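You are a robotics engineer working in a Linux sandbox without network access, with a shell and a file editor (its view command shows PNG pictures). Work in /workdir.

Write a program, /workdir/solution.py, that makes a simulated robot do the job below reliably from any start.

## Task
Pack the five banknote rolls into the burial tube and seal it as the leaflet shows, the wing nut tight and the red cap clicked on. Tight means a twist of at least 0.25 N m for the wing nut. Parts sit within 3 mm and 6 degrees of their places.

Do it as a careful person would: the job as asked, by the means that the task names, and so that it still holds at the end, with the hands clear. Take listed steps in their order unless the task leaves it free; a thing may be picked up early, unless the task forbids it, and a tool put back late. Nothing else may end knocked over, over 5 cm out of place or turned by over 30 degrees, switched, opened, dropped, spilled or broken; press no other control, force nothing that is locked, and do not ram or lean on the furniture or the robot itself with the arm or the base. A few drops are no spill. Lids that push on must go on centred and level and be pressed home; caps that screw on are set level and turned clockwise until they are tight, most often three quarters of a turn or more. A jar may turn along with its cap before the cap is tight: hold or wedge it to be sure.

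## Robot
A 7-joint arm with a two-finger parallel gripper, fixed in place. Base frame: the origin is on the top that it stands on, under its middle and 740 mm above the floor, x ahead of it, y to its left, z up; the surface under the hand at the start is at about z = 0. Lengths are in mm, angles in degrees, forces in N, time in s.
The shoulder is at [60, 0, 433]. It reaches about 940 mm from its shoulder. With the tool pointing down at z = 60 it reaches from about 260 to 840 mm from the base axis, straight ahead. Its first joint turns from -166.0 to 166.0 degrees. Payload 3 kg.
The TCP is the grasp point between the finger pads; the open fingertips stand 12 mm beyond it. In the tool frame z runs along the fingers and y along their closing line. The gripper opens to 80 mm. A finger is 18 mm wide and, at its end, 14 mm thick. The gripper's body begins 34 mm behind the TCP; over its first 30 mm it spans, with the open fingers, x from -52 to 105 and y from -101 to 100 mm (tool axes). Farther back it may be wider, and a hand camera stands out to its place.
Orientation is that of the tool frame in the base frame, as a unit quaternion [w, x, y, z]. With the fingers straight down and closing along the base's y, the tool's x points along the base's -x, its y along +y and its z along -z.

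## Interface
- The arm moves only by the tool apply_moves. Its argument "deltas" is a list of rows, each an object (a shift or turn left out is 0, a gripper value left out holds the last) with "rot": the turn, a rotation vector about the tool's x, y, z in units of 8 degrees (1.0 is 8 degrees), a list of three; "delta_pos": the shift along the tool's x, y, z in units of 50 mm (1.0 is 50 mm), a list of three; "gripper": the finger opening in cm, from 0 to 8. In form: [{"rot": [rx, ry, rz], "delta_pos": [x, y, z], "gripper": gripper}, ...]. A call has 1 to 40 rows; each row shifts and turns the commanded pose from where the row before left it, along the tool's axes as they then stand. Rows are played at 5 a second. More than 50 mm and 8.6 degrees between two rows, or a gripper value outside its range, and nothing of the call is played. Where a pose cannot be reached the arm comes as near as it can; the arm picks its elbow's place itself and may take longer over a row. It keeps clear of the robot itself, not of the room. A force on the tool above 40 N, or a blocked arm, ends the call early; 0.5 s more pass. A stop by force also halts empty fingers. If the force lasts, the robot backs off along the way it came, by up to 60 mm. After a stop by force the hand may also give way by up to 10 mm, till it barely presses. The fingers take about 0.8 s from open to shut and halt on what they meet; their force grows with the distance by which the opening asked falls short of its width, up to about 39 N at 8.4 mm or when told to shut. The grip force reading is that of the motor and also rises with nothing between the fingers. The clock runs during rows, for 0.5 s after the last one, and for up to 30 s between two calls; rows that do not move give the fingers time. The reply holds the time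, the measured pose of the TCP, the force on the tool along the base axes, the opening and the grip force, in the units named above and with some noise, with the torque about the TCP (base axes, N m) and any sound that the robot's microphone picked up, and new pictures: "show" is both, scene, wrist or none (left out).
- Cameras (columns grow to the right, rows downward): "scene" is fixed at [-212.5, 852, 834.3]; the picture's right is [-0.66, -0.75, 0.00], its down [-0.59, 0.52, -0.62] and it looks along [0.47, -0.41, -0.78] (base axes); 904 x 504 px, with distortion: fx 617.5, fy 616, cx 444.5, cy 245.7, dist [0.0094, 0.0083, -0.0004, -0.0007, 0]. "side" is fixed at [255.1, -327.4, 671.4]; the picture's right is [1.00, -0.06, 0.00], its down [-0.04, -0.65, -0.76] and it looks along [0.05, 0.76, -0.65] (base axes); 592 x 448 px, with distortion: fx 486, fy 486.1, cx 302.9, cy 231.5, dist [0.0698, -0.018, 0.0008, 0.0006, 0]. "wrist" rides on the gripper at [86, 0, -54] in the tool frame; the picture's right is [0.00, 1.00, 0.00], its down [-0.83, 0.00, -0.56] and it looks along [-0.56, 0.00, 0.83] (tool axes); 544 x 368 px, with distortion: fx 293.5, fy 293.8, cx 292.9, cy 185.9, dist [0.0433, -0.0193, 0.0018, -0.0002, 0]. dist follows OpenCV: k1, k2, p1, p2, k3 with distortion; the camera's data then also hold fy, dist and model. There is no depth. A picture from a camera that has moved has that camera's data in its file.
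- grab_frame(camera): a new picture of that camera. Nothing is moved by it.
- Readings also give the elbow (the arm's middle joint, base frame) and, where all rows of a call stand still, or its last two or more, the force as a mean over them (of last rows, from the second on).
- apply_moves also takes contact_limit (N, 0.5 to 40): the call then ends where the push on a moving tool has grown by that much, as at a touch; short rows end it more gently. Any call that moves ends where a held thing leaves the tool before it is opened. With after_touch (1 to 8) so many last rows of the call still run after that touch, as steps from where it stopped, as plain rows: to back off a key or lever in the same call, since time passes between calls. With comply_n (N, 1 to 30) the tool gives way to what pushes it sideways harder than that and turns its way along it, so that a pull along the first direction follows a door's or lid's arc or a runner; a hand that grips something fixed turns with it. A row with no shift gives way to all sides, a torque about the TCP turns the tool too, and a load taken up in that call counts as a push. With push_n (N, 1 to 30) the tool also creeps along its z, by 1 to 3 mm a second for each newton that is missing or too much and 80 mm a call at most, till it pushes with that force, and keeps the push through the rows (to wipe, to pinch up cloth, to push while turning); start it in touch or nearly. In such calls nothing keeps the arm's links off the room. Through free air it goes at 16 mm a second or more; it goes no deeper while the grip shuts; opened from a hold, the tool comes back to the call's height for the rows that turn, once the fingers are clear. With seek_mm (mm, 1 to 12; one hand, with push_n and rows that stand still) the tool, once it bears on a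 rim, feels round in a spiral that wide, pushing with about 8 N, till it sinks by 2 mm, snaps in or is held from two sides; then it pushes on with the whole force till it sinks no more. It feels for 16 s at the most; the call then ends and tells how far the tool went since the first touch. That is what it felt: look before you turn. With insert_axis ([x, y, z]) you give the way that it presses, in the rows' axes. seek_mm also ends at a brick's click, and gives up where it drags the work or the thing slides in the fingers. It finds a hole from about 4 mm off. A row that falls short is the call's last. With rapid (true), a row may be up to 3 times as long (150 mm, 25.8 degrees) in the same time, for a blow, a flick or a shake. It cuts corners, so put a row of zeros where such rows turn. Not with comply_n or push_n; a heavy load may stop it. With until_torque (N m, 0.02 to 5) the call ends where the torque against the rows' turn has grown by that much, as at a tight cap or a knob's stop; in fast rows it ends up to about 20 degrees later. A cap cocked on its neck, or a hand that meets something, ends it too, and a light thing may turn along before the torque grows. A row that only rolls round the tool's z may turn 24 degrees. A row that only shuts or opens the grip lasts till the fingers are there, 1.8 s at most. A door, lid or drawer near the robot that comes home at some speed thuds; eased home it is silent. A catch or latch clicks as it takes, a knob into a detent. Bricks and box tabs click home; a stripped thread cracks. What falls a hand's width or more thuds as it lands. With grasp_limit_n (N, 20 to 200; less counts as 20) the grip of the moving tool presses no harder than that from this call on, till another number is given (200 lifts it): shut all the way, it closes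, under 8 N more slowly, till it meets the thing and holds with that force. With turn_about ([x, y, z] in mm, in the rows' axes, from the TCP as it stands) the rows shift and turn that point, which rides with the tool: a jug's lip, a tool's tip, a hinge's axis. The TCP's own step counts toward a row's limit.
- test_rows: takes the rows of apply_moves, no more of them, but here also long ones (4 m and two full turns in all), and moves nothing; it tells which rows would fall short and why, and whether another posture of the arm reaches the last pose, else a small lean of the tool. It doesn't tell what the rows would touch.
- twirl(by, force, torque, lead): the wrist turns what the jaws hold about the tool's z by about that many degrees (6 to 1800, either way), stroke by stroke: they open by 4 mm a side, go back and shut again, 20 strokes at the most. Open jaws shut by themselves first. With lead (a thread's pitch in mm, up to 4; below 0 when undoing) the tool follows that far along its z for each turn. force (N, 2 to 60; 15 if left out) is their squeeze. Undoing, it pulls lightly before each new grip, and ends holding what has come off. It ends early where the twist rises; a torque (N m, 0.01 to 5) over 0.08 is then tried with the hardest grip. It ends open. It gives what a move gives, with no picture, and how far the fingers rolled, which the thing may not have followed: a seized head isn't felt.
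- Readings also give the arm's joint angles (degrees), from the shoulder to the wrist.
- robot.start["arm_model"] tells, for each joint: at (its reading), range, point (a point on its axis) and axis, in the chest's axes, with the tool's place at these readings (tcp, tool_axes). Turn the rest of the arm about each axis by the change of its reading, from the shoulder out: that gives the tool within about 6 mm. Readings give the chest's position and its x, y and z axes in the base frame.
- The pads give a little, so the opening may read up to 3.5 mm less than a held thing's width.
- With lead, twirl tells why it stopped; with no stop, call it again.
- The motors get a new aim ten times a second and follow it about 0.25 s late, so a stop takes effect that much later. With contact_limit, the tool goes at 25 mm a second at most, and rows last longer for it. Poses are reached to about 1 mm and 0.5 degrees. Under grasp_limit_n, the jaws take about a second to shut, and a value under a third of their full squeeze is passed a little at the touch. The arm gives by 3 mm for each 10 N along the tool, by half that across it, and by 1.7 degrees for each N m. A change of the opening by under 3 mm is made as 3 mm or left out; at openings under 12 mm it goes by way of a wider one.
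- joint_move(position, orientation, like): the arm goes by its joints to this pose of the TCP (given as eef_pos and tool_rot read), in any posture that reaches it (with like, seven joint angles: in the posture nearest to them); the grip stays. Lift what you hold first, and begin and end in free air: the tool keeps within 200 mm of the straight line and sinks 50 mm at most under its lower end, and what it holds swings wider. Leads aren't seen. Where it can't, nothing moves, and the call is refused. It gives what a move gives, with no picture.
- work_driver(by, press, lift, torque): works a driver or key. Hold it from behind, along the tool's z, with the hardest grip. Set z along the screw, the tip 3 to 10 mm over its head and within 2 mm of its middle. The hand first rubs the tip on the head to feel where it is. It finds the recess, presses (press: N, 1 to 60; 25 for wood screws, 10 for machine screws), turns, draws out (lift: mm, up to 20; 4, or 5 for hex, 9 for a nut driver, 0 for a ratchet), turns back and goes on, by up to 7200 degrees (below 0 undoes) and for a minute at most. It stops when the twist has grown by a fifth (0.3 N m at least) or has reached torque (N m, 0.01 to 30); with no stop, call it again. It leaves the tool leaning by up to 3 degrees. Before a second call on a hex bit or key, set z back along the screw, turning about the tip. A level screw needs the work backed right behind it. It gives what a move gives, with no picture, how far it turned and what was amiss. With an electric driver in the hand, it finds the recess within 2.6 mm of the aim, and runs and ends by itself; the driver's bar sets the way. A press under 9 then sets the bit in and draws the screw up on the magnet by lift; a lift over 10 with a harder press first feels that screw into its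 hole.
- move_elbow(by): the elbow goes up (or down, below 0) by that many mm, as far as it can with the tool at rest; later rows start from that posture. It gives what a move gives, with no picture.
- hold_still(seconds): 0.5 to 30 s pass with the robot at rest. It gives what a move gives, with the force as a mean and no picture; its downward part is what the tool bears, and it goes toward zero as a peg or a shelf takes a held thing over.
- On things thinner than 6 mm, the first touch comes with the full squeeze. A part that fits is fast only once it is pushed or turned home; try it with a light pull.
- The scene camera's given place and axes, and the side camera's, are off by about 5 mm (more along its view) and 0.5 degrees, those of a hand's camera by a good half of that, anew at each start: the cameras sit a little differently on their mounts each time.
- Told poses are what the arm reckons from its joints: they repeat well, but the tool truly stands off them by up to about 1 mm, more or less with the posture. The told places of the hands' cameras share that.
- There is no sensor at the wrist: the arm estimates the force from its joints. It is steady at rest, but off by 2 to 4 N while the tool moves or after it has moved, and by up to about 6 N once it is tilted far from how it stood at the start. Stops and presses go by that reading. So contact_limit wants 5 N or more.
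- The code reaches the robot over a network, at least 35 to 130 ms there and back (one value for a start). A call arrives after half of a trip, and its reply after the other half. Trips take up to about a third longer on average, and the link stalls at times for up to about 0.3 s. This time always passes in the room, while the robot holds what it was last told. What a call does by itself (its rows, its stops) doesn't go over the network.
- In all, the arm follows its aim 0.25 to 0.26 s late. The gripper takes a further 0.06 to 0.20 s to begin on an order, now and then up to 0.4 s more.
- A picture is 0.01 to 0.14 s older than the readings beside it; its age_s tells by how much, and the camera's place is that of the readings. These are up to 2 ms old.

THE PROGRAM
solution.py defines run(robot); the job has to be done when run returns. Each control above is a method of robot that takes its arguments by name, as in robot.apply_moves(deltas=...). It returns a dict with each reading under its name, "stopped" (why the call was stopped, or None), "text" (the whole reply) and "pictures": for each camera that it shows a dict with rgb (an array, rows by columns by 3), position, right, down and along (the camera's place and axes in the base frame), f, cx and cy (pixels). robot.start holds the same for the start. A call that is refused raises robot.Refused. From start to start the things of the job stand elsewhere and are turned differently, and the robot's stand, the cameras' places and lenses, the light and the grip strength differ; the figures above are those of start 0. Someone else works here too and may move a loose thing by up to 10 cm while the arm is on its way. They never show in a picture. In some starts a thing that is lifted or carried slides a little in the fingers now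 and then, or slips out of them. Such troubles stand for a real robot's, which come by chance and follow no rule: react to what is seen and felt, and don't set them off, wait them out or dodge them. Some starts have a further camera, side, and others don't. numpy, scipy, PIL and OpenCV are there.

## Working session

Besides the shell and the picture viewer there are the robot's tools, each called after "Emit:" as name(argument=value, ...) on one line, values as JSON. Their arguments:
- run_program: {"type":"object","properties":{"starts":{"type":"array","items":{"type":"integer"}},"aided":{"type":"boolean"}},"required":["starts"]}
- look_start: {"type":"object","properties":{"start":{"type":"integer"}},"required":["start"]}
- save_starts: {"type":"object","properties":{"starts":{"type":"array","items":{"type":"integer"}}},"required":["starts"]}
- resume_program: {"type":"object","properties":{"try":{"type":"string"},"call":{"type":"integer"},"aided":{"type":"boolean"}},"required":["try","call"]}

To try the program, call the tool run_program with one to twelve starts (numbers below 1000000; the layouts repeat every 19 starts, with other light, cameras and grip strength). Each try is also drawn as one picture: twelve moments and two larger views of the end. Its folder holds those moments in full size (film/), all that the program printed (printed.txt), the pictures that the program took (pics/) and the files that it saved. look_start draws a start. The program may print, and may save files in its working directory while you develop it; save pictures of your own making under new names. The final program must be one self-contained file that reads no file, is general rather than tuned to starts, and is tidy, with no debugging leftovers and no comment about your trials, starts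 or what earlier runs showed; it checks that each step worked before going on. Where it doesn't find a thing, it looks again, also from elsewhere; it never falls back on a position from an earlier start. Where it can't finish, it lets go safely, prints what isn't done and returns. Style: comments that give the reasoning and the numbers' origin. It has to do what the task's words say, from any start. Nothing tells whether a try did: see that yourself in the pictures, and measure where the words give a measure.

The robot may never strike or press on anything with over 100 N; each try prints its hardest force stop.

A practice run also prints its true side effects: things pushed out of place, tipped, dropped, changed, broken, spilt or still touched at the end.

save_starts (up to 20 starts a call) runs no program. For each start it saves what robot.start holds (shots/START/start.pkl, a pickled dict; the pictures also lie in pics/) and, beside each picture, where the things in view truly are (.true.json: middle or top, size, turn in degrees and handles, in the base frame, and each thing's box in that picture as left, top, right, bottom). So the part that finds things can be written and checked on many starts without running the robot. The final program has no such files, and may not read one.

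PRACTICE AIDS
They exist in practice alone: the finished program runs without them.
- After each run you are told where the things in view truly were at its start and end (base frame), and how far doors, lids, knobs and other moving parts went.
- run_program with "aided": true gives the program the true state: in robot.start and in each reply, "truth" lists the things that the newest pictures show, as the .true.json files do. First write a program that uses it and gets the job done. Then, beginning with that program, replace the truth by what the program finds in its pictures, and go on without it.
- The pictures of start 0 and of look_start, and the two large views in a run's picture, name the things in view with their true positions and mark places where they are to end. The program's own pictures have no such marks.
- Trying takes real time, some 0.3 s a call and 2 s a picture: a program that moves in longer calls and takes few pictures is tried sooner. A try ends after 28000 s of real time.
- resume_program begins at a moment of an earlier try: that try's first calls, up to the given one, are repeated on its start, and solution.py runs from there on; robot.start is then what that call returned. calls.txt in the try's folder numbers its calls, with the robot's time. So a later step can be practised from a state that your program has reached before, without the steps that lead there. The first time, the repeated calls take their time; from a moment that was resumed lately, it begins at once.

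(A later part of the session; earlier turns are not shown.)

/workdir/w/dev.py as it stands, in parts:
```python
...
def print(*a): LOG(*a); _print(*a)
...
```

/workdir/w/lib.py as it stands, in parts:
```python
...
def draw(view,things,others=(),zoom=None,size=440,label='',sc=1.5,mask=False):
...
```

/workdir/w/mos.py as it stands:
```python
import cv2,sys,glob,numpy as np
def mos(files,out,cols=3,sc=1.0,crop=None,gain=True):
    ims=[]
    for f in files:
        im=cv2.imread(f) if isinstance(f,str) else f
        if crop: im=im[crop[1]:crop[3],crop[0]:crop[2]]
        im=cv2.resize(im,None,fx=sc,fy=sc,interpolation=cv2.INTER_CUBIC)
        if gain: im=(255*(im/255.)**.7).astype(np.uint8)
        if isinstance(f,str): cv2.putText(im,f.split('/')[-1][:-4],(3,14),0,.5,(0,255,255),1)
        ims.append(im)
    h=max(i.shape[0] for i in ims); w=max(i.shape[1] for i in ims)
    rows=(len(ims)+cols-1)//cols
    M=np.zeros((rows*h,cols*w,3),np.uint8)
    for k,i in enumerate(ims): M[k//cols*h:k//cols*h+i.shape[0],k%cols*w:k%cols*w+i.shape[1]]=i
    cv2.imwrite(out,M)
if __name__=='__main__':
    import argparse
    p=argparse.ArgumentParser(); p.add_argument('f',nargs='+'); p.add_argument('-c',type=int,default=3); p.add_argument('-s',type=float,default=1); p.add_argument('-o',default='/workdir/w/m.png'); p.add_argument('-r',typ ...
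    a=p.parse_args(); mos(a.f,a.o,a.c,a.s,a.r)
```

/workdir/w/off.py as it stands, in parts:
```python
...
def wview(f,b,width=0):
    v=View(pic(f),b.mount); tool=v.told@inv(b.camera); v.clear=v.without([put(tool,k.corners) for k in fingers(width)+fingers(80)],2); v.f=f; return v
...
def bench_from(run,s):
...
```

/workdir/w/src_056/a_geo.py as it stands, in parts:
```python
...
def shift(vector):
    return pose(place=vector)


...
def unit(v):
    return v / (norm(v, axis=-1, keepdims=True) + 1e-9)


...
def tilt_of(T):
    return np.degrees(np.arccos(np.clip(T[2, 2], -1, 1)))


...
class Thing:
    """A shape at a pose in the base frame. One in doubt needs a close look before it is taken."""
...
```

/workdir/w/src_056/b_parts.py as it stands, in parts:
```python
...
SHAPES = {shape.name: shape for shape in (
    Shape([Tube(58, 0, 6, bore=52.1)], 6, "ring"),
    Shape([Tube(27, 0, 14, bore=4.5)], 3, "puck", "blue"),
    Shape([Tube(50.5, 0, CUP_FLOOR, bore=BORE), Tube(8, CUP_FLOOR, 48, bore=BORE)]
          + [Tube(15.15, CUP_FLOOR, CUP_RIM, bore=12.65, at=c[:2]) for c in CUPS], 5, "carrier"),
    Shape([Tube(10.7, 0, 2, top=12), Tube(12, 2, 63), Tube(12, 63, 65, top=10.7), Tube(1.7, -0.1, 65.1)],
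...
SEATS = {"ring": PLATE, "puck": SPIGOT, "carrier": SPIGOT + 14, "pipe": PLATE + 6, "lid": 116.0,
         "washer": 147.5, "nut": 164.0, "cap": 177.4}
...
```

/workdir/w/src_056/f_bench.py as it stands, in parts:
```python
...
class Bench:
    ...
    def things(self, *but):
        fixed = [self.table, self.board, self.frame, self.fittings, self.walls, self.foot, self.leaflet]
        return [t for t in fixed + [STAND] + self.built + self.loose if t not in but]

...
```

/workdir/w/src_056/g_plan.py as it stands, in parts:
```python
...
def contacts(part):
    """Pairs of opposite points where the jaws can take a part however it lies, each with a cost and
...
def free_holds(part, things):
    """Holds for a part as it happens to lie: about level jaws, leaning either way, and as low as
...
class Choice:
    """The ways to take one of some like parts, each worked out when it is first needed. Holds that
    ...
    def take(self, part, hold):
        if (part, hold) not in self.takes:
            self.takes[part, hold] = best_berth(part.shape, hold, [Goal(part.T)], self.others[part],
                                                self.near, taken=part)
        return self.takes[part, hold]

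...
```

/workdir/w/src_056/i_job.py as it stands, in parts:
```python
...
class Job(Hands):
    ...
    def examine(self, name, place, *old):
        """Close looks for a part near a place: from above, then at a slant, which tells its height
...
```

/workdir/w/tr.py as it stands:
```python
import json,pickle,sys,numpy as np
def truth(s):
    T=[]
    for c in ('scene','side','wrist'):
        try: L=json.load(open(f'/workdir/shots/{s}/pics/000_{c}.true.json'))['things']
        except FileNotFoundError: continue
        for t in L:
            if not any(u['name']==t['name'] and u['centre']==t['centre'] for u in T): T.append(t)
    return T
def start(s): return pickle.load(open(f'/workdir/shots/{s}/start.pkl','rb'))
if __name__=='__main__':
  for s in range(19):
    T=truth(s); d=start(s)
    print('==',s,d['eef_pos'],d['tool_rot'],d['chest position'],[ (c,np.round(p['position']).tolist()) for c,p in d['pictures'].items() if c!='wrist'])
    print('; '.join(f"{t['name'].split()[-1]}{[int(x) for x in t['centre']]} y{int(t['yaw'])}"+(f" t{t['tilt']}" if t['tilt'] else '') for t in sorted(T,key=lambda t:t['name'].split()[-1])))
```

View /workdir/runs/057_start196/film.png

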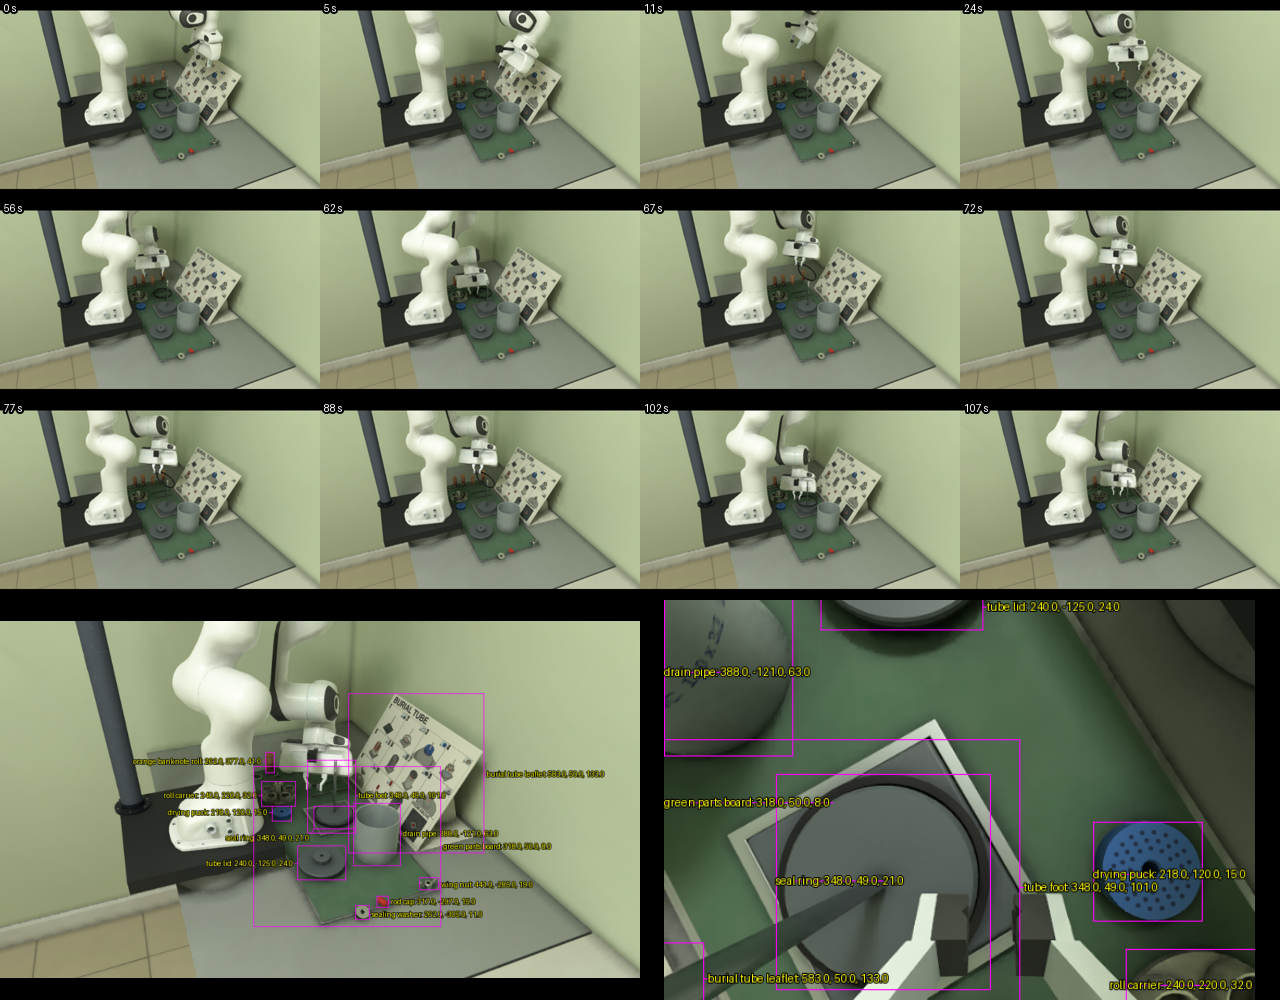

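```bash
cd /workdir && cat src/d_eye.py
```

```text
# ---------------------------------------------------------------------------------------------
# Pictures

def sample(image, uv, method=cv2.INTER_LINEAR):
    """An image's values at any array of pixel places."""
    flat = uv.reshape(-1, 2).astype(np.float32)
    rows = np.resize(flat, (len(flat) // 1024 + 1, 1024, 2))       # remap wants a 2-D map
    out = cv2.remap(image, rows, None, method, borderMode=cv2.BORDER_REPLICATE)
    return out.reshape((-1,) + image.shape[2:])[:len(flat)].reshape(uv.shape[:-1] + image.shape[2:])


def blur(image, sigma):
    return cv2.GaussianBlur(image, (0, 0), sigma)


class View:
    """A picture with its camera. T is the camera's pose: the told one, corrected by mount."""

    def __init__(self, picture, mount=np.eye(4)):
        u, _, v = np.linalg.svd(np.array([picture[k] for k in ("right", "down", "along")], float).T)
        self.told = pose(u @ v, picture["position"])
        self.T = self.told @ mount
        self.focal = np.array([picture["f"], picture.get("fy", picture["f"])])
        self.centre = np.array([picture["cx"], picture["cy"]])
        self.dist = np.array(picture.get("dist", np.zeros(5)), float)
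        self.rgb = np.asarray(picture["rgb"], np.float32)
        self.size = np.array(self.rgb.shape[1::-1])
        self.clear = np.pad(np.ones(self.size[::-1] - 6, np.uint8), 3)

    @property
    def eye(self):
        return self.T[:3, 3]

    def pixels(self, P):
        """Pixel places of points; those behind the camera land outside the picture."""
        C = (P - self.eye) @ self.T[:3, :3]
        depth = np.maximum(C[..., 2], 1e-3)
        x, y = C[..., 0] / depth, C[..., 1] / depth
        k1, k2, p1, p2, k3 = self.dist
        r = np.minimum(x * x + y * y, 1.6)      # beyond the corners the lens formula folds back
        g = 1 + r * (k1 + r * (k2 + r * k3)) + 2 * np.clip(p1 * y + p2 * x, -0.1, 0.1)
        return np.stack([x * g + p2 * r, y * g + p1 * r], -1) * self.focal + self.centre

    def sees(self, uv, mask=None):
        u, v = np.moveaxis(np.clip(uv + 0.5, 0, self.size - 1).astype(int), -1, 0)
        return (self.clear if mask is None else mask)[v, u] > 0

    def ground(self, uv, z):
        """Where the rays of pixels meet the level z; far away if they don't."""
        if not len(uv):
            return np.zeros((0, 3))
        bent = ((uv - self.centre) / self.focal).reshape(-1, 1, 2)
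        flat = cv2.undistortPoints(bent, np.eye(3), self.dist)[:, 0]
        rays = np.c_[flat, np.ones(len(flat))] @ self.T[:3, :3].T
        return self.eye + rays * ((z - self.eye[2]) / np.minimum(rays[:, 2:], -1e-3))

    def without(self, bodies, margin):
        """The mask of clear pixels, less the outlines of these sets of points and a margin."""
        mask = self.clear.copy()
        for points in bodies:
            points = points[(points - self.eye) @ self.T[:3, 2] > 5]
            if len(points):
                hull = cv2.convexHull(self.pixels(points).clip(-3000, 3000).round().astype(np.int32))
                cv2.fillConvexPoly(mask, hull, 0)
                cv2.polylines(mask, [hull], True, 0, 2 * margin)
        return mask

    @cached_property
    def smooth(self):
        """The picture with its grain eased, scaled so that steps count alike in light and shade."""
        return blur(self.rgb, 0.7) / np.sqrt(blur(self.rgb.mean(2), 12) + 10)[..., None]

    @cached_property
    def slopes(self):
        """Each pixel's edge as a complex number: its strength, in units of the grain, and twice the
        angle of its normal, so that light-on-dark and dark-on-light are the same."""
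        g = cv2.Sobel(self.smooth, -1, 1, 0) + 1j * cv2.Sobel(self.smooth, -1, 0, 1)
        doubled = (g * g).sum(2)
        strength = np.sqrt(np.abs(doubled)) + 1e-6
        return doubled / strength / max(np.median(strength), 0.5)

    @cached_property
    def grain(self):
        return max(np.median(norm(self.smooth[:, 1:] - self.smooth[:, :-1], axis=2)), 0.1)

    def field(self, sigma):
        """The edges levelled to 0..1 against their neighbourhood and spread by sigma pixels."""
        strength = np.abs(self.slopes).astype(np.float32)
        level = self.slopes / (np.maximum(cv2.dilate(strength, np.ones((3, 3))), strength) + 3)
        return blur(np.dstack([level.real, level.imag]).astype(np.float32), sigma) * max(1, 0.9 * sigma)

    @cached_property
    def fields(self):
        return {"fine": self.field(0.4), "coarse": self.field(1.6)}

    @cached_property
    def edgels(self):
        """The pixels on the crests of edges, and the edges' directions there."""
        strength = np.abs(self.slopes).astype(np.float32)
        v, u = np.nonzero((strength > 4) & (self.clear > 0))
        uv, half = np.c_[u, v].astype(float), np.angle(self.slopes[v, u]) / 2
        normal = np.c_[np.cos(half), np.sin(half)]
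        crest = strength[v, u] >= np.maximum(sample(strength, uv + normal), sample(strength, uv - normal))
        return uv[crest], normal[crest] @ [[0, 1], [-1, 0]]

    @cached_property
    def tints(self):
        """Masks of the kit's colours, from log(red / green) and log(blue / green) after the
        picture's own greys are set to 0. The bounds lie halfway from grey to each colour."""
        log = np.log(blur(self.rgb, 0.9) + 4)
        a, b = log[..., 0] - log[..., 1], log[..., 2] - log[..., 1]
        grey = np.hypot(a + 0.05, b + 0.15) < 0.17      # the room's light is a little yellow
        if grey.mean() > 0.03:
            a, b = a - np.median(a[grey]), b - np.median(b[grey])
        lit = self.rgb.max(2) > 25
        red = (a > 0.5) & (b > -0.35 * a)
        masks = {"green": (blur(a, 1.2) < -0.13) & (b < 0), "blue": (a < -0.1) & (b > 0.18),
                 "orange": (a > 0.16) & (b < 0.03) & ~red, "red": red}
        return {name: (mask & lit).astype(np.float32) for name, mask in masks.items()}

    def likeness(self, P, T, grade):
        """How well the picture's edges run along a model's (about 0 by chance, up to 1): as a plain
        mean, and as the geometric mean of the best and the worst direction, in which one straight
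        line alone counts for nothing. P and T may hold many poses of the model."""
        uv = self.pixels(P)
        dx, dy = np.moveaxis(unit(self.pixels(P + T * 0.2) - uv), -1, 0)
        edge = sample(self.fields[grade], uv)
        agreement = self.sees(uv) * (edge[..., 0] * (dy * dy - dx * dx) - 2 * edge[..., 1] * dx * dy)

        def determinant(w, floor):
            xx, yy, xy = ((w * a * b).sum(-1) for a, b in ((dx, dx), (dy, dy), (dx, dy)))
            return (xx + floor) * (yy + floor) - xy ** 2

        mean = agreement.mean(-1)
        return mean, (mean > 0) * np.sqrt(np.maximum(determinant(agreement, 0), 0) / determinant(1, 0.5))

    def outline(self, thing, others):
        """The thing's edge points and tangents that this picture can show, and their share of all."""
        P, T = thing.shape.outline(put(inv(thing.T), self.eye))
        P, T = put(thing.T, P), T @ thing.T[:3, :3].T
        keep = self.sees(self.pixels(P))
        keep[keep] = ~hidden(P[keep], self.eye, others)
        return P[keep], T[keep], keep.mean()

    def sightings(self, thing, others, reach):
        """For the thing's edge points: the point, how many pixels its image moves across the edge
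        for each mm along the base axes, and how far off (up to reach) the picture's edge is."""
        P, T, _ = self.outline(thing, others)
        uv, side = self.pixels(P), unit(np.cross(P - self.eye, T))
        along = unit(self.pixels(P + T * 0.1) - uv)
        across = along @ [[0, 1], [-1, 0]]
        gain = side * ((self.pixels(P + side * 0.1) - uv) * across).sum(1, keepdims=True) / 0.1
        s = np.arange(-reach - 1, reach + 1.01, 0.5)
        line = uv[:, None] + across[:, None] * s[:, None]
        profile = sum(sample(self.smooth, line + k * along[:, None], cv2.INTER_CUBIC)
                      for k in (-1.3, 0, 1.3)) / 3      # three lines side by side, against the grain
        step = norm(profile[:, 2:] - profile[:, :-2], axis=2)
        before, here, after, s = step[:, :-2], step[:, 1:-1], step[:, 2:], s[2:-2]
        merit = here * (here >= before) * (here >= after) * np.exp(-0.85 * (s / reach) ** 2)
        best = np.arange(len(P)), merit.argmax(1)
        before, here, after = before[best], here[best], after[best]
        offset = s[best[1]] + 0.25 * (before - after) / np.minimum(before - 2 * here + after, -1e-6)
        found = (merit[best] > 0) & (here > 1.6 * self.grain)
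        return P[found], gain[found], offset[found]


def motion(x, centre):
    """A small shift and turn (six numbers) about a centre."""
    return shift(x[:3]) @ about(centre, turn(x[3:]))


def levers(P, gain, centre):
    """Pixels of offset for each of the six numbers of a motion about the centre."""
    return np.c_[gain, np.radians(np.cross(P - centre, gain))]


def robust_step(J, offsets, reach, so_far):
    """The step that best explains the offsets, in units of each unknown's expected size. Stray
    edges are weighted down; errors of neighbouring points are alike, so each counts as 0.7 px."""
    step = np.zeros(J.shape[1])
    for _ in range(4):
        weights = 2 / (1 + ((offsets - J @ step) / (reach / 4)) ** 2)
        stiffness = J.T @ (J * weights[:, None]) + np.eye(len(step))
        step = np.linalg.solve(stiffness, J.T @ (weights * offsets) - so_far)
    return step


def correction(things, views, others, slack, reaches=(5, 3.5, 2.5, 2, 1.5), axes=np.eye(3)):
    """The motion that brings things, moved as one, onto their edges in the views. slack is how
    far the first of them may be off: three shifts and three turns, along the given axes."""
    basis, total, moved = np.kron(np.eye(2), axes) * slack, np.zeros(6), np.eye(4)
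    for reach in reaches:
        now = [thing.moved(moved) for thing in things]
        P, gain, offsets = joined(view.sightings(thing, others + [t for t in now if t is not thing], reach)
                                  for view in views for thing in now)
        step = robust_step(levers(P, gain, now[0].middle) @ basis, offsets, reach, total)
        total += step
        moved = motion(basis @ step, now[0].middle) @ moved
    return moved


def fit(thing, *arguments, **options):
    return thing.moved(correction([thing], *arguments, **options))


def evidence(thing, views, others):
    """The likeness of the thing's visible edges, and how many whole sights that rests on."""
    total = sights = 0.0
    for view in views:
        P, T, share = view.outline(thing, others)
        if len(P):
            total, sights = total + share * view.likeness(P, T, "fine")[1], sights + share
    return total / (sights + 0.1), sights
```

```bash
cd /workdir && python3 w/mos.py runs/057_start196/pics/{023,025,034,039,043,055}_wrist.png -c 3 -s 0.8; cat src/e_find.py
```

```text
# ---------------------------------------------------------------------------------------------
# Finding things in pictures

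def level_grid(xs, ys, z=0.0):
    return np.stack(np.broadcast_arrays(xs[None], ys[:, None], z), -1).astype(float)


def rough_board(views):
    """The board's pose to about a centimetre: the rectangle of its size that holds most of the
    green seen on the table, and has least green round it."""
    steps = np.arange(-1100, 1101, 8.0)
    grid = level_grid(steps, steps, BOARD_TOP)
    green = np.max([sample(view.tints["green"], uv) * view.sees(uv)
                    for view in views for uv in [view.pixels(grid)]], axis=0)
    green[norm(grid, axis=2) > 1050] = 0        # beyond the arm's reach
    window, found = level_grid(*[np.arange(-400, 401, 8.0)] * 2), []
    for yaw in range(-90, 90, 3):
        outside = (np.abs((window @ spin(2, yaw))[..., :2]) - BOARD_HALF + 6).max(2)
        kernel = np.clip(-outside / 8, -1, 1) * (outside < 40)
        kernel += 0.3 * np.clip(-outside / 150, 0, 1)       # of equals, take the centred one
        fitness = cv2.filter2D(green, -1, kernel, borderType=cv2.BORDER_CONSTANT)
        found.append((fitness.max(), yaw, grid.reshape(-1, 3)[fitness.argmax()] * [1, 1, 0]))
    fitness, yaw, place = max(found, key=lambda f: f[0])
    if fitness < 250:       # under a tenth of the board
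        return None
    outward = spin(2, yaw)[:, 0] @ (place - SHOULDER) > 0
    return pose(spin(2, yaw if outward else yaw + 180), place)


def matches(thing, motions, views, others, grade="coarse"):
    """For each of many small motions, how well it lays the thing's outline on the views' edges (and
    its body on its colour)."""
    merit = np.zeros(len(motions))
    for view in views:
        P, T, share = view.outline(thing, others)
        if len(P):
            every = max(1, len(P) // 70)
            P, T = put(motions, P[::every]), T[::every] @ np.swapaxes(motions[:, :3, :3], 1, 2)
            merit += share * np.average(view.likeness(P, T, grade), 0, (1, 2))
            if thing.shape.tint:
                uv = view.pixels(0.8 * P + 0.2 * put(motions, thing.middle[None]))
                merit += share * sample(view.tints[thing.shape.tint], uv).mean(1)
    return merit


def best_motion(thing, motions, views, others, grade="coarse"):
    """The merit of the motion that matches best, and the thing so moved."""
    merit = matches(thing, motions, views, others, grade)
    return merit.max(), thing.moved(motions[merit.argmax()])


def slides(T, xs, ys, yaws=(0,)):
    """Motions in the plane of pose T."""
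    return T @ np.array([pose(spin(2, a), (x, y, 0)) for a in yaws for x in xs for y in ys]) @ inv(T)


def shakes(centre, slack, axes=np.eye(3)):
    """Motions about a centre that fill a cloud of the given size; the first is none at all."""
    x = np.random.default_rng(1).normal(size=(400, 6)) * slack * np.linspace(0, 1, 400)[:, None] ** 0.3
    x, motions = x @ np.kron(np.eye(2), axes).T, np.tile(np.eye(4), (len(x), 1, 1))
    motions[:, :3, :3], motions[:, :3, 3] = Rotation.from_rotvec(x[:, 3:], degrees=True).as_matrix(), x[:, :3]
    return about(centre, motions)


def landmarks(board):
    return [Thing(BOARD, board), Thing(FITTINGS, board), Thing(FOOT, board @ shift(FOOT_PLACE))]


def camera_shift(view, board, others):
    """The shift, in its own axes, that brings one view's camera onto the landmarks. The two edges
    of the foot's frame lie only 8 mm apart, so a fit from afar could take one for the other."""
    steps = np.array(list(itertools.product(range(-18, 19, 2), range(-18, 19, 2), (-8, 0, 8))))
    motions = np.array([shift(-view.T[:3, :3] @ step) for step in steps])
    merit = sum(matches(mark, motions, [view], others) for mark in landmarks(board) + [Thing(FRAME, board)])
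    return steps[merit.argmax()]


def calibrate(views, board, others):
    """The true mount of the hand camera and the pose of the board, fitted together to the board's
    fixed edges in views from different sides. Returns both and the edges' median miss in pixels."""
    # Expected errors: the camera's mount is off by about 3 mm and 0.3 degrees, the board lies flat
    # on the table, and the arm adds under a millimetre to each view.
    slack = np.array([[3, 3, 4, 0.4, 0.4, 0.4], [20, 20, 0.5, 0.05, 0.05, 3]]
                     + [[0.3, 0.3, 0.3, 0.03, 0.03, 0.03]] * len(views))
    x = np.zeros(slack.shape)
    for k, view in enumerate(views):
        view.T = view.told
        x[2 + k, :3] = camera_shift(view, board, others)
    for reach in (5, 5, 4, 3, 2.5, 2, 1.5, 1.5):
        mount, place = motion(x[0], 0 * Z), motion(x[1], board[:3, 3]) @ board
        marks, rows = landmarks(place), []
        for k, view in enumerate(views):
            view.T = view.told @ mount @ motion(x[2 + k], 0 * Z)
            P, gain, offsets = joined(
                view.sightings(mark, others + [m for m in marks if m is not mark], reach) for mark in marks)
            J = np.zeros((len(P),) + slack.shape)
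            J[:, 0] = J[:, 2 + k] = -levers(P, gain, view.eye) @ np.kron(np.eye(2), view.T[:3, :3])
            J[:, 1] = levers(P, gain, place[:3, 3])
            rows.append(((J * slack).reshape(len(P), -1), offsets))
        J, offsets = joined(rows)
        x += slack * robust_step(J, offsets, reach, (x / slack).ravel()).reshape(slack.shape)
        x[2:] = x[2:].clip(-4 * slack[2:], 4 * slack[2:])       # more than that is a wrong edge
    for view in views:
        view.T = view.told @ mount
    return mount, place, np.median(np.abs(offsets))


def tipped(tilt, toward=90):
    """The turn that tips z by so many degrees toward a heading."""
    return spin(2, toward) @ spin(1, tilt) @ spin(2, -toward)


def turned(attitudes, step, period=360):
    return [spin(2, yaw) @ R for R in attitudes for yaw in range(0, period, step)]


def resting(shape, R, place):
    """The pose of a shape in attitude R with its middle over a place and its lowest point on it."""
    return pose(R, place - R @ shape.middle * [1, 1, 0] - Z * (shape.skin @ R[2]).min())


# The ways each part can rest on a flat top: standing or on its side, and the nut also on its wing
# tips and the rim of its hub.
UPRIGHT, LYING = [np.eye(3)], {"puck": 90, "roll": 90, "pipe": 90, "washer": 90, "nut": 126, "cap": 90}
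ATTITUDES = {"carrier": turned(UPRIGHT, 8, 72), "roll": UPRIGHT + turned([tipped(90)], 10, 180),
             "cap": UPRIGHT + turned([tipped(90)], 15),
             "nut": turned(UPRIGHT, 10, 180) + turned([tipped(LYING["nut"])], 10)
             + turned([tipped(90) @ spin(2, roll) for roll in (-14, 0, 14)], 10)}


def tumbles(name):
    """The attitudes that a fall may leave a part in: propped on something, or on its side."""
    leaning = turned([tipped(8)], 90) + turned([tipped(18)], 45) + turned([tipped(30)], 30)
    if name in SYMMETRY:
        return [R @ spin(2, yaw) for R in leaning for yaw in range(0, SYMMETRY[name], 18)]
    sides = (90, 75, 60) if name == "roll" else (90,) * (name in LYING)
    return leaning + turned([tipped(tilt) for tilt in sides], 12)


# Circles (height, radius) on the tops of the grey parts. Of the fallen ones, only the pipe has its
# outline about equally far from its middle however it lies.
CIRCLES = {"ring": [(6, 58), (6, 52)], "pipe": [(110, 55), (110, 52)], "lid": [(16, 58), (31.5, 20.5)],
           "carrier": [(4, 50.5), (48, 8)], "washer": [(9, 15), (9, 4.4)]}
FALLEN_CIRCLES = {"pipe": [(55, 57)]}


class Region:
    """The part of the table that a search covers, in cells of 2 mm: a rectangle round pose T."""
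    CELL = 2.0

    def __init__(self, T, half_x, half_y):
        self.T, self.half = T, np.array([half_x, half_y])
        self.grid = put(T, level_grid(*(np.arange(-h, h, self.CELL) for h in self.half)))

    def count(self, P, weights, spread):
        """The weights summed near each cell."""
        cells = ((put(inv(self.T), P)[:, :2] + self.half) / self.CELL).round().astype(int)
        inside = ((cells >= 0) & (cells < self.grid.shape[1::-1])).all(1)
        sums = np.zeros(self.grid.shape[:2])
        np.add.at(sums, (cells[inside, 1], cells[inside, 0]), weights[inside])
        return blur(sums, spread / self.CELL)

    def peaks(self, merit, count):
        top = (merit == cv2.dilate(merit, np.ones((9, 9)))) & (merit > max(0.15 * merit.max(), 1e-6))
        return self.grid[top][np.argsort(-merit[top])[:count]]


def clues(shape, views, masks, region, levels, fallen):
    """Places worth a closer search: patches of the part's colour, middles of its circles, or else
    spots where edges of many directions meet. masks leave out what is known."""
    if shape.tint:
        places = []
        for height, spread in ((12, 14), (55, 8)) if shape.name == "roll" else ((8, shape.radius / 2),):
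            colour = sights = 0.5
            for view, mask in zip(views, masks):
                uv = view.pixels(region.grid + Z * (height + np.mean(levels)))
                seen = view.sees(uv, mask)
                colour, sights = colour + seen * sample(view.tints[shape.tint], uv), sights + seen
            merit = blur((colour - 0.5) / sights, spread / region.CELL)
            places += list(region.peaks(merit * (merit > 0.1), 5))
        return places
    merits, circles = [], (FALLEN_CIRCLES if fallen else CIRCLES).get(shape.name, [(shape.middle[2], 0)])
    spread = 7 if shape.name in SMALL else 0.5 * shape.high[0]
    for level in levels:
        merit = 0
        for (view, mask), (height, radius) in itertools.product(zip(views, masks), circles):
            uv, along = (a[view.sees(view.edgels[0], mask)] for a in view.edgels)
            P = view.ground(uv, level + height)
            step = view.ground(uv + along, level + height) - P
            length, out = np.minimum(norm(step, axis=1), 3), np.cross(Z, unit(step))
            if radius:
                merit += sum(region.count(P + side * radius * out, length / radius ** 0.5, 7 if fallen else 2.5)
                             for side in (1, -1))
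            else:
                doubled = (out[:, 0] + 1j * out[:, 1]) ** 2
                total, *aligned = (region.count(P, length * w, spread) for w in (1, doubled.real, doubled.imag))
                merit += total - np.hypot(*aligned)
        merits.append(merit)
    return list(region.peaks(np.max(merits, axis=0), 6))


def colouring(thing, views, others):
    """The share of the thing's body that shows its colour; 0.8 if none of it is in sight."""
    inside = thing.middle + 0.7 * (thing.skin - thing.middle)
    shown = [sample(view.tints[thing.shape.tint], uv)[view.sees(uv) & ~hidden(inside, view.eye, others, 1.5)]
             for view in views for uv in [view.pixels(inside)]]
    return (sum(s.sum() for s in shown) + 0.8) / (sum(len(s) for s in shown) + 1)


def merit_of(thing, views, others):
    """How surely the views show the thing there: its edges, and its colour if it has one."""
    likeness = evidence(thing, views, others)[0]
    return likeness * colouring(thing, views, others) ** 2 if thing.shape.tint else likeness


def poses_near(shape, place, restings, views, others, fallen):
    """The best fits, with their merits, of a shape that rests at about this place in one of the
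    given ways (attitude, level)."""
    # A clue is less exact for a roll or the nut than for the round parts, and least for a fallen one.
    reach, step = {"roll": (12, 3), "nut": (15, 2.5)}.get(shape.name, (6, 2))
    if fallen:
        reach, step = (15, 2.5) if shape.name in SMALL else (36, 4)
    steps = np.arange(-reach, reach + 1, step)
    motions, starts, fits = slides(np.eye(4), steps, steps), {}, []
    views = [view for view in views if view.sees(view.pixels(place + Z * restings[0][1]))] or views
    for R, level in restings:
        T = resting(shape, R, np.r_[place[:2], level])
        alike = starts.setdefault(round(tilt_of(T) / 45), [])
        alike.append(best_motion(Thing(shape, T), motions, views, others))
    for _, thing in (start for alike in starts.values() for start in sorted(alike, key=lambda s: -s[0])[:3]):
        if shape.name in SMALL:     # edges of small parts lie close together and would mislead the fit
            for size in (1.5, 1, 0.5):
                cloud = shakes(thing.middle, size * np.array([1, 1, 1, 4, 4, 4]))
                thing = best_motion(thing, cloud, views, others, "fine")[1]
            fits.append(fit(thing, views, others, [3, 3, 3, 8, 8, 8], (1.5, 1.5)))
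        else:
            for size in (5, 4, 2.5, 1.5) if fallen else ():
                thing = best_motion(thing, shakes(thing.middle, size), views, others)[1]
            fits.append(fit(thing, views, others, [6, 6, 3, 4, 4, 15], (5, 3.5, 2.5, 1.5)))
    return [(merit_of(thing, views, others), thing) for thing in fits]


def flipped(thing):
    return Thing(thing.shape, thing.T @ about(thing.shape.middle, turn(X * 180)))


def cap_mouth(cap, view, others):
    """How much the end that the cap's pose puts below looks like its open end; 1 is a clear sign."""
    eye = put(inv(cap.T), view.eye)
    facing, toward = -unit(eye - cap.shape.middle)[2], unit(eye * [1, 1, 0])
    in_sight = view.sees(view.pixels(cap.skin)).all() and not hidden(cap.middle[None], view.eye, others)[0]
    if not in_sight or facing < -0.25:
        return 0.0
    if facing < 0.25:
        # From the side, the red outline narrows within 1 mm at the open end, within 2 at the dome.
        zs = np.arange(-6, 12, 0.1)
        P = np.outer(np.arange(-10, 10.1, 0.25), np.cross(Z, toward)) + zs[:, None, None] * Z
        shade = np.log(sample(view.rgb, view.pixels(put(cap.T, P))) + 4)
        width = np.clip(shade[..., 0] - shade[..., 1] - 0.2, 0, 0.6).sum(1)
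        width /= np.median(width[zs > 5]) + 1e-6
        return -0.1 * ((width > 0.4) & (width < 0.85) & (zs < 5)).sum()
    # From the end, the hole is a dark spot with brighter red all round it: 3 times as bright in
    # shade, 1.25 times where light falls in. On the dome there is no such spot.
    spots = np.array([toward * r + Z * z for r in (-1.5, 0, 1.5) for z in np.arange(-2.5, 2.6, 0.5)])
    P = spots[:, None, None] + (spin(2, np.arange(0, 360, 30)) @ X)[:, None] * np.arange(0, 6.6, 0.5)[:, None]
    red, green, _ = np.moveaxis(sample(blur(view.rgb, 0.5), view.pixels(put(cap.T, P))) + 4, -1, 0)
    rim = (red * (red > 1.4 * green) * (norm(P[..., :2], axis=-1) < 7)).max(2).min(1)
    return np.clip(8 * np.log((rim / red[:, 0, 0]).max() / 1.1 + 1e-3), -0.5, 1.5)


def roll_figure(roll, view, others):
    """How clearly the big dark figure shows where standing rolls have it, 11 to 21 mm above their
    foot; 1 is a clear sign."""
    toward = unit(put(inv(roll.T), view.eye) * [1, 1, 0])
    P = put(roll.T, (spin(2, np.arange(-66, 67, 4)) @ toward * 12)[:, None] + np.outer(np.arange(5, 61), Z))
    uv = view.pixels(P)
    seen = (view.sees(uv) & ~hidden(P.reshape(-1, 3), view.eye, others).reshape(P.shape[:2])).all(1)
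    shade = np.log(sample(view.rgb[..., 1], uv) + 4)[seen]
    return np.clip(np.median(shade, axis=1, keepdims=True) - shade[:, 7:16] - 0.1, 0, 0.3).sum() / 5


def top_face(thing, view, others):
    """How much the face that the pose puts on top looks like the washer's or the puck's top; 1 is a
    clear sign. The bounds lie halfway between what tops and undersides show."""
    radius, height = thing.shape.high[::2]
    P = put(thing.T, np.kron(np.linspace(0.42, 0.85, 10)[:, None], spin(2, np.arange(0, 360, 4)) @ X) * radius
            + Z * height)
    uv, shade = view.pixels(P), np.log(view.rgb.mean(2) + 4)
    seen, green = view.sees(uv) & ~hidden(P, view.eye, others, 1), view.tints["green"] > 0
    if seen.mean() < 0.3 or unit(view.eye - thing.middle) @ thing.T[:3, 2] < 0.3:
        return 0.0
    if thing.name == "puck":        # its vent holes vary the shade by 5 %, the grain alone by 0.3 %
        return np.log(np.median(np.abs(sample(blur(shade, 0.8) - blur(shade, 2.5), uv[seen]))) / 0.012 + 0.1)
    # The washer's steel is brighter than the board's green, and its rubber 0.6 times as bright. A face
    # that stands upright gets half the light. The grey table is 1.4 times as bright as the green.
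    ground = np.median(shade[green]) if green.mean() > 0.01 else np.median(shade) - np.log(1.4)
    light = 0.5 + 0.5 * max(0, thing.T[2, 2])
    return 4 * (np.median(sample(shade, uv[seen])) - ground - np.log(0.85 * light))


def right_way_up(thing, views, others):
    """A thing whose outline is the same both ways up, with its underside where the pictures show
    it; and how clear that is."""
    sign = {"cap": cap_mouth, "roll": roll_figure}.get(thing.name, top_face)
    lead = sum(sign(thing, view, others) - sign(flipped(thing), view, others) for view in views)
    return thing if lead >= 0 else flipped(thing), abs(lead)


def pose_in_hand(thing, view, tool, pad):
    """How a held thing sits in the fingers, and the merit of that. It mostly sits as it was taken,
    but it can sink between the pads and swivel about them: that has to fit clearly better."""
    axes, slack = tool[:3, :3], np.array([1.5, 0.5, 1.5, 0.7, 1.5, 0.7])
    sunk = np.array([shift(-Z * depth) @ about(pad, turn(axes[:, 1] * angle))
                     for depth in range(-2, 16) for angle in range(-15, 16, 3)])
    starts = [thing] + [best_motion(thing, motions, [view], [], grade)[1] for motions, grade in (
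        (sunk, "coarse"), (sunk, "fine"), (shakes(pad, 3 * slack, axes), "coarse"))]
    if thing.name in SMALL:
        slid = np.array([shift(axes @ [x, 0, z]) for x in range(-7, 8) for z in range(-7, 8)])
        swivelled = [best_motion(thing.moved(about(pad, turn(axes[:, 1] * angle))), slid, [view], [])
                     for angle in range(-45, 46, 5)]
        starts += [start for _, start in sorted(swivelled, key=lambda s: -s[0])[:4]]
    fits = [fit(thing, [view], [], slack / 2, (3, 2, 1.5), axes)]
    for start in starts:
        fits.append(fit(start, [view], [], 2 * slack, (5, 3, 2, 1.5), axes))
        for size in (1, 0.4):
            start = best_motion(start, shakes(pad, size * slack, axes), [view], [], "fine")[1]
        fits.append(fit(start, [view], [], slack, (2, 1.5), axes))
    merits = [evidence(t, [view], [])[0] * max(0.8, 1 - 0.03 * norm(t.skin - thing.skin, axis=1).mean())
              for t in fits]
    return fits[np.argmax(merits)], max(merits)
```

View /workdir/w/m.png

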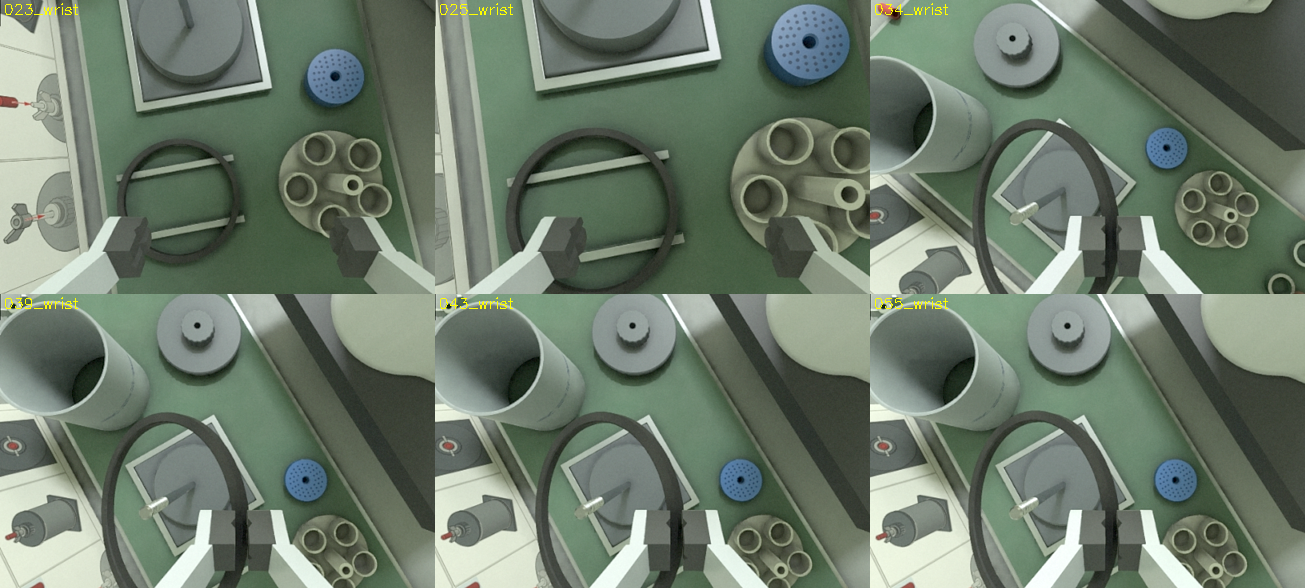

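```bash
cd /workdir && tail -50 runs/057_start194/calls.txt | tr '\n' ';'; echo; ls runs/057_start194/pics | grep png | tail -22 | tr '\n' ' '; python3 w/mos.py $(ls runs/057_start194/pics/*.png | tail -20 | head -6) -c 3 -s 0.8; cat w/lib.py
```

```text
287 608.6 s apply_moves;288 609.8 s joint_move;289 610.6 s apply_moves;290 619.0 s joint_move;291 619.8 s apply_moves;292 632.0 s joint_move;293 632.8 s apply_moves;294 657.2 s apply_moves;295 658.5 s apply_moves;296 660.2 s joint_move;297 661.0 s apply_moves;298 670.3 s joint_move;299 671.1 s apply_moves;300 686.7 s joint_move;301 687.5 s apply_moves;302 715.0 s apply_moves;303 716.2 s apply_moves;304 717.9 s joint_move;305 718.6 s apply_moves;306 728.0 s joint_move;307 728.8 s apply_moves;308 744.7 s joint_move;309 745.5 s apply_moves;310 772.4 s apply_moves;311 773.6 s apply_moves;312 775.3 s joint_move;313 776.0 s apply_moves;314 784.7 s joint_move;315 785.5 s apply_moves;316 801.2 s joint_move;317 802.0 s apply_moves;318 826.2 s apply_moves;319 827.4 s apply_moves;320 829.0 s joint_move;321 829.8 s apply_moves;322 838.1 s joint_move;323 838.9 s apply_moves;324 853.4 s joint_move;325 854.1 s apply_moves;326 878.5 s apply_moves;327 879.6 s apply_moves;328 881.3 s joint_move;329 882.1 s apply_moves;330 890.4 s joint_move;331 891.1 s apply_moves;332 907.0 s joint_move;333 907.8 s apply_moves;334 932.3 s apply_moves;335 933.5 s apply_moves;336 935.0 s apply_moves;
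313_wrist.png 315_wrist.png 318_wrist.png 320_wrist.png 330_wrist.png 332_wrist.png 334_wrist.png 339_wrist.png 341_wrist.png 343_wrist.png 348_wrist.png 350_wrist.png 352_wrist.png 357_wrist.png 359_wrist.png 361_wrist.png 366_wrist.png 368_wrist.png 370_wrist.png 375_wrist.png 377_wrist.png 379_wrist.png import glob,sys,os,json,pickle,time
sys.path.insert(0,'/workdir/w')
for _f in sorted(glob.glob('/workdir/src/[a-y]_*.py')): exec(compile(open(_f).read(),_f,'exec'))
np.set_printoptions(precision=2,suppress=True,linewidth=200)
from mos import mos
def pic(f):
    d=json.load(open(f[:-4]+'.json')); d['rgb']=cv2.imread(f)[:,:,::-1].copy(); return d
def rundir(n): return glob.glob(f'/workdir/runs/{n:03d}_*')[0]
def wpic(run,n,cam='wrist'): return pic(f'{rundir(run)}/pics/{n:03d}_{cam}.png')
def draw(view,things,others=(),zoom=None,size=440,label='',sc=1.5,mask=False):
    im=(255*(view.rgb[:,:,::-1]/255.)**.75).astype(np.uint8)
    if mask: im[view.clear==0]//=2
    uvs=[view.pixels(view.outline(t,[o for o in list(others)+list(things) if o is not t])[0]) for t in things]
    if zoom is not None:
        u=view.pixels(put(zoom.T,zoom.shape.skin)).clip(0,view.size); m=(u.min(0)+u.max(0))/2; s=size/2/((u.max(0)-u.min(0)).max()/2+10); W=(size,size); o=size/2-s*m
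    else: s=sc; o=np.zeros(2); W=tuple((view.size*s).astype(int))
    im=cv2.warpAffine(im,np.array([[s,0,o[0]],[0,s,o[1]]]),W,flags=cv2.INTER_CUBIC)
    for k,uv in enumerate(uvs):
        for u in uv*s+o: cv2.circle(im,(int(u[0]*16),int(u[1]*16)),12,[(0,0,255),(0,255,255),(255,0,255),(255,255,0)][k%4],-1,cv2.LINE_AA,4)
    cv2.putText(im,label,(3,14),0,.5,(0,255,255),1); return im
def load_log(run,s):
    d=pickle.load(open(f'/workdir/runs/{run:03d}_start{s}/log.pkl','rb'))
    for e in d['log']:
        v=View(e['pic']); v.tag=e['tag']
        v.clear=v.without([put(e['tool'],block.corners) for block in fingers(e['width'])],2)
        e['view']=v
    return d
import tr
NM={'ring':'ring','puck':'puck','carrier':'carrier','roll':'roll','pipe':'pipe','lid':'lid','washer':'washer','nut':'nut','cap':'cap'}
def true_of(d,name): return [t for t in d['truth'] if t['name'].split()[-1]==name]
def err(d,th):
    T=true_of(d,th.shape.name)
    if not T: return '?'
    t=min(T,key=lambda t:norm(t['centre']-th.middle)); return f"d{(th.middle-t['centre']).round(1)} tilt {tilt_of(th.T):.0f}/{t['tilt']} yaw {heading_of(th.T[:,0]):.0f},{heading_of(th.T[:,2]):.0f}/{t['yaw']:.0f}"
def setup(run,s):
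    d=load_log(run,s); V=[e['view'] for e in d['log']]; n=sum(v.tag=='survey' for v in V); k=n+sum(v.tag=='foot' for v in V)
    B=rough_board(V[:n]); r=np.arange(-21,22,3)
    B1=best_motion(Thing(BOARD,B),slides(B,r,r,np.arange(-3,3.1,.75)),V[:n],[])[1].T
    m,P,miss=calibrate(V[:k],B1,[STAND])
    for v in V: v.T=v.told@m
    return d,V,k,P
def pview(f):
    d=pickle.load(open(f,'rb')); t=d['told']
    v=View(dict(right=t[:3,0],down=t[:3,1],along=t[:3,2],position=t[:3,3],f=d['focal'][0],fy=d['focal'][1],cx=d['centre'][0],cy=d['centre'][1],dist=d['dist'],rgb=d['rgb'])); v.T=d['T']; v.clear=d['clear']; v.d=d
    return v
def mkview(d):
    t=d['told']; v=View(dict(right=t[:3,0],down=t[:3,1],along=t[:3,2],position=t[:3,3],f=d['focal'][0],fy=d['focal'][1],cx=d['centre'][0],cy=d['centre'][1],dist=d['dist'],rgb=d['rgb'])); v.T=d['T']; v.clear=d['clear']; v.d=d; v.tag=d.get('tag'); return v
def sets():
    for s,T,V,k,P in pickle.load(open('/workdir/w/sets.pkl','rb')):
        class R: start=tr.start(s)
        b=Bench(R); b.lay_out(P); yield s,dict(truth=T),[mkview(v) for v in V],k,b
```

View /workdir/w/m.png

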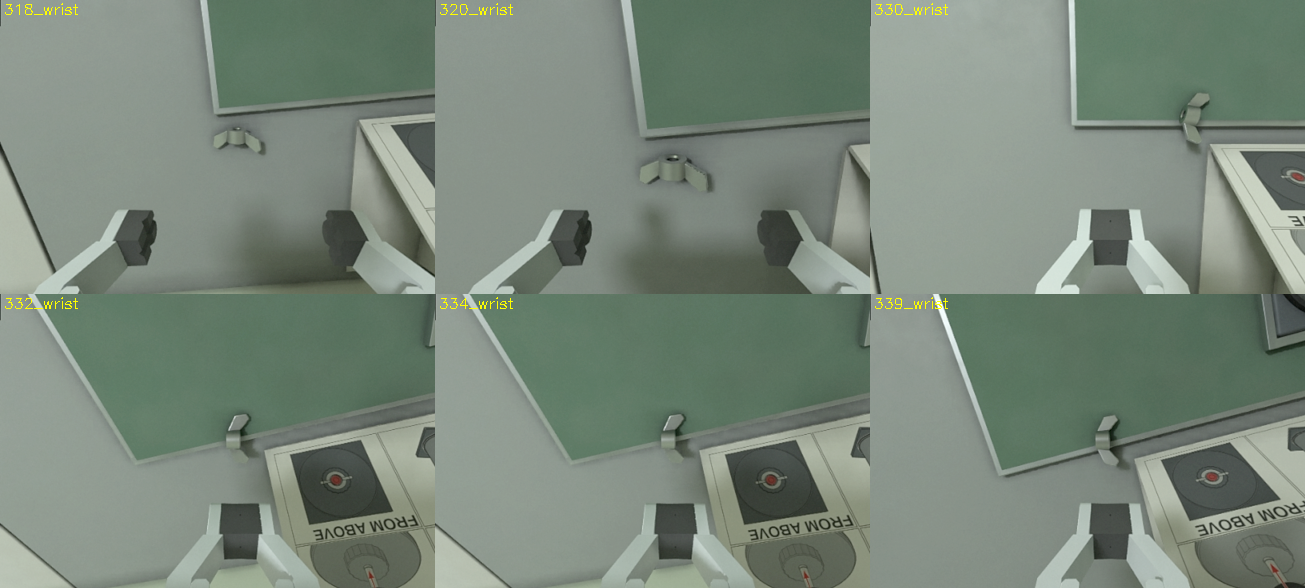

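```bash
cd /workdir/w && cat > t81.py <<'EOF'
from off import *
b=bench_from(57,194); b.fallen={'nut'}
b.built=[Thing(SHAPES[k],b.foot.T@shift(Z*SEATS[k])) for k in ('ring','puck','carrier','pipe','lid','washer')]
out=[];ims=[]
for trio in ((330,332,334),(339,341,343),(348,350,352)):
    V=iter([wview(f'/workdir/runs/057_start194/pics/{n}_wrist.png',b,0) for n in trio]); seen=[]
    def la(*a,**k): seen.append(next(V)); return seen[-1]
    b.look_at=la; b.trace=lambda what,**k: print(what,round(k.get('merit',0),2),k['found'].middle,tilt_of(k['found'].T))
    old=[t for t in b.loose]
    print(b.examine('nut',np.array([458.,-232,17]),*old)); t=b.loose[-1]; print(t.T); out.append(t.T)
    ims+=[draw(v,[t],zoom=t,size=250) for v in seen]
mos(ims,'m.png',3,gain=False)
pickle.dump(dict(n=0,mount=b.mount,camera=b.camera,board=b.board.T,foot=b.foot.T,leaflet=b.leaflet.T,loose=[('nut',out[-1],False)],built=[(t.name,t.T,False) for t in b.built]),open('b194.pkl','wb'))
H=free_holds(t,b.things(t)); print(len(H))
c=Choice([t],b.things(),b.arm.q)
for cost,h,p in c.ways:
    T=t.T@h.T; k=c.take(p,h); print(round(cost),round(h.width),T[:3,2],T[:3,1],'in part',h.T[:3,2],h.T[:3,1],k and round(k.cost))
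for P,c_,l in contacts(t)[::7]: print(P,unit(P[0]-P[1]))
EOF
python3 t81.py
```

```text
examined 0.44 [ 459.15 -231.45   17.27] 89.9999999427022
examined 0.46 [ 459.14 -231.46   17.27] 90.00000005730722
examined 0.47 [ 459.11 -231.45   17.27] 90.00000005730901
True
[[   0.93    0.27    0.25  456.4 ]
 [  -0.24   -0.07    0.97 -241.75]
 [   0.28   -0.96   -0.     17.27]
 [   0.      0.      0.      1.  ]]
examined 0.54 [ 459.06 -231.13   17.26] 90.00000005732204
examined 0.5 [ 459.09 -231.03   17.26] 90.00000005733307
examined 0.48 [ 459.13 -230.99   17.26] 89.99999994270034
True
[[   0.93    0.29    0.24  456.55]
 [  -0.23   -0.07    0.97 -241.32]
 [   0.3    -0.96    0.     17.26]
 [   0.      0.      0.      1.  ]]
examined 0.56 [ 459.39 -231.3    17.27] 90.00000005736402
examined 0.5 [ 459.2  -231.22   17.26] 90.00000005733553
examined 0.49 [ 459.36 -231.12   17.26] 90.00000005729618
True
[[   0.93    0.28    0.24  456.84]
 [  -0.23   -0.07    0.97 -241.47]
 [   0.28   -0.96   -0.     17.26]
 [   0.      0.      0.      1.  ]]
8
0 18 [-0.24 -0.97  0.  ] [ 0.28 -0.07 -0.96] in part [ 0.  0. -1.] [0. 1. 0.] None
46 47 [ 0.12  0.49 -0.87] [ 0.97 -0.24  0.  ] in part [-0.25  0.83  0.5 ] [0.96 0.28 0.  ] 44
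46 47 [ 0.05  0.22 -0.97] [-0.97  0.24  0.  ] in part [-0.28  0.93  0.22] [-0.96 -0.28 -0.  ] 71
47 47 [ 0.18  0.72 -0.67] [ 0.97 -0.24  0.  ] in part [-0.19  0.64  0.74] [0.96 0.28 0.  ] 46
47 47 [ 0.  0. -1.] [-0.97  0.24  0.  ] in part [-0.28  0.96  0.  ] [-0.96 -0.28 -0.  ] None
47 47 [ 0.  0. -1.] [ 0.97 -0.24  0.  ] in part [-0.28  0.96  0.  ] [0.96 0.28 0.  ] 33
47 47 [ 0.06  0.25 -0.97] [ 0.97 -0.24  0.  ] in part [-0.27  0.93  0.26] [0.96 0.28 0.  ] 44
47 47 [ 0.1   0.43 -0.9 ] [-0.97  0.24  0.  ] in part [-0.25  0.86  0.44] [-0.96 -0.28 -0.  ] 54
48 47 [ 0.15  0.62 -0.77] [ 0.97 -0.24  0.  ] in part [-0.22  0.73  0.64] [0.96 0.28 0.  ] 48
[[ 460.97 -235.27    8.63]
 [ 456.02 -234.06   25.89]] [ 0.28 -0.07 -0.96]
[[ 483.45 -231.48   24.2 ]
 [ 437.79 -220.37   10.32]] [ 0.93 -0.23  0.28]
[[ 464.29 -236.08   10.47]
 [ 452.7  -233.26   24.05]] [ 0.64 -0.16 -0.75]
[[ 457.21 -234.35    8.32]
 [ 459.78 -234.98   26.2 ]] [-0.14  0.03 -0.99]
```

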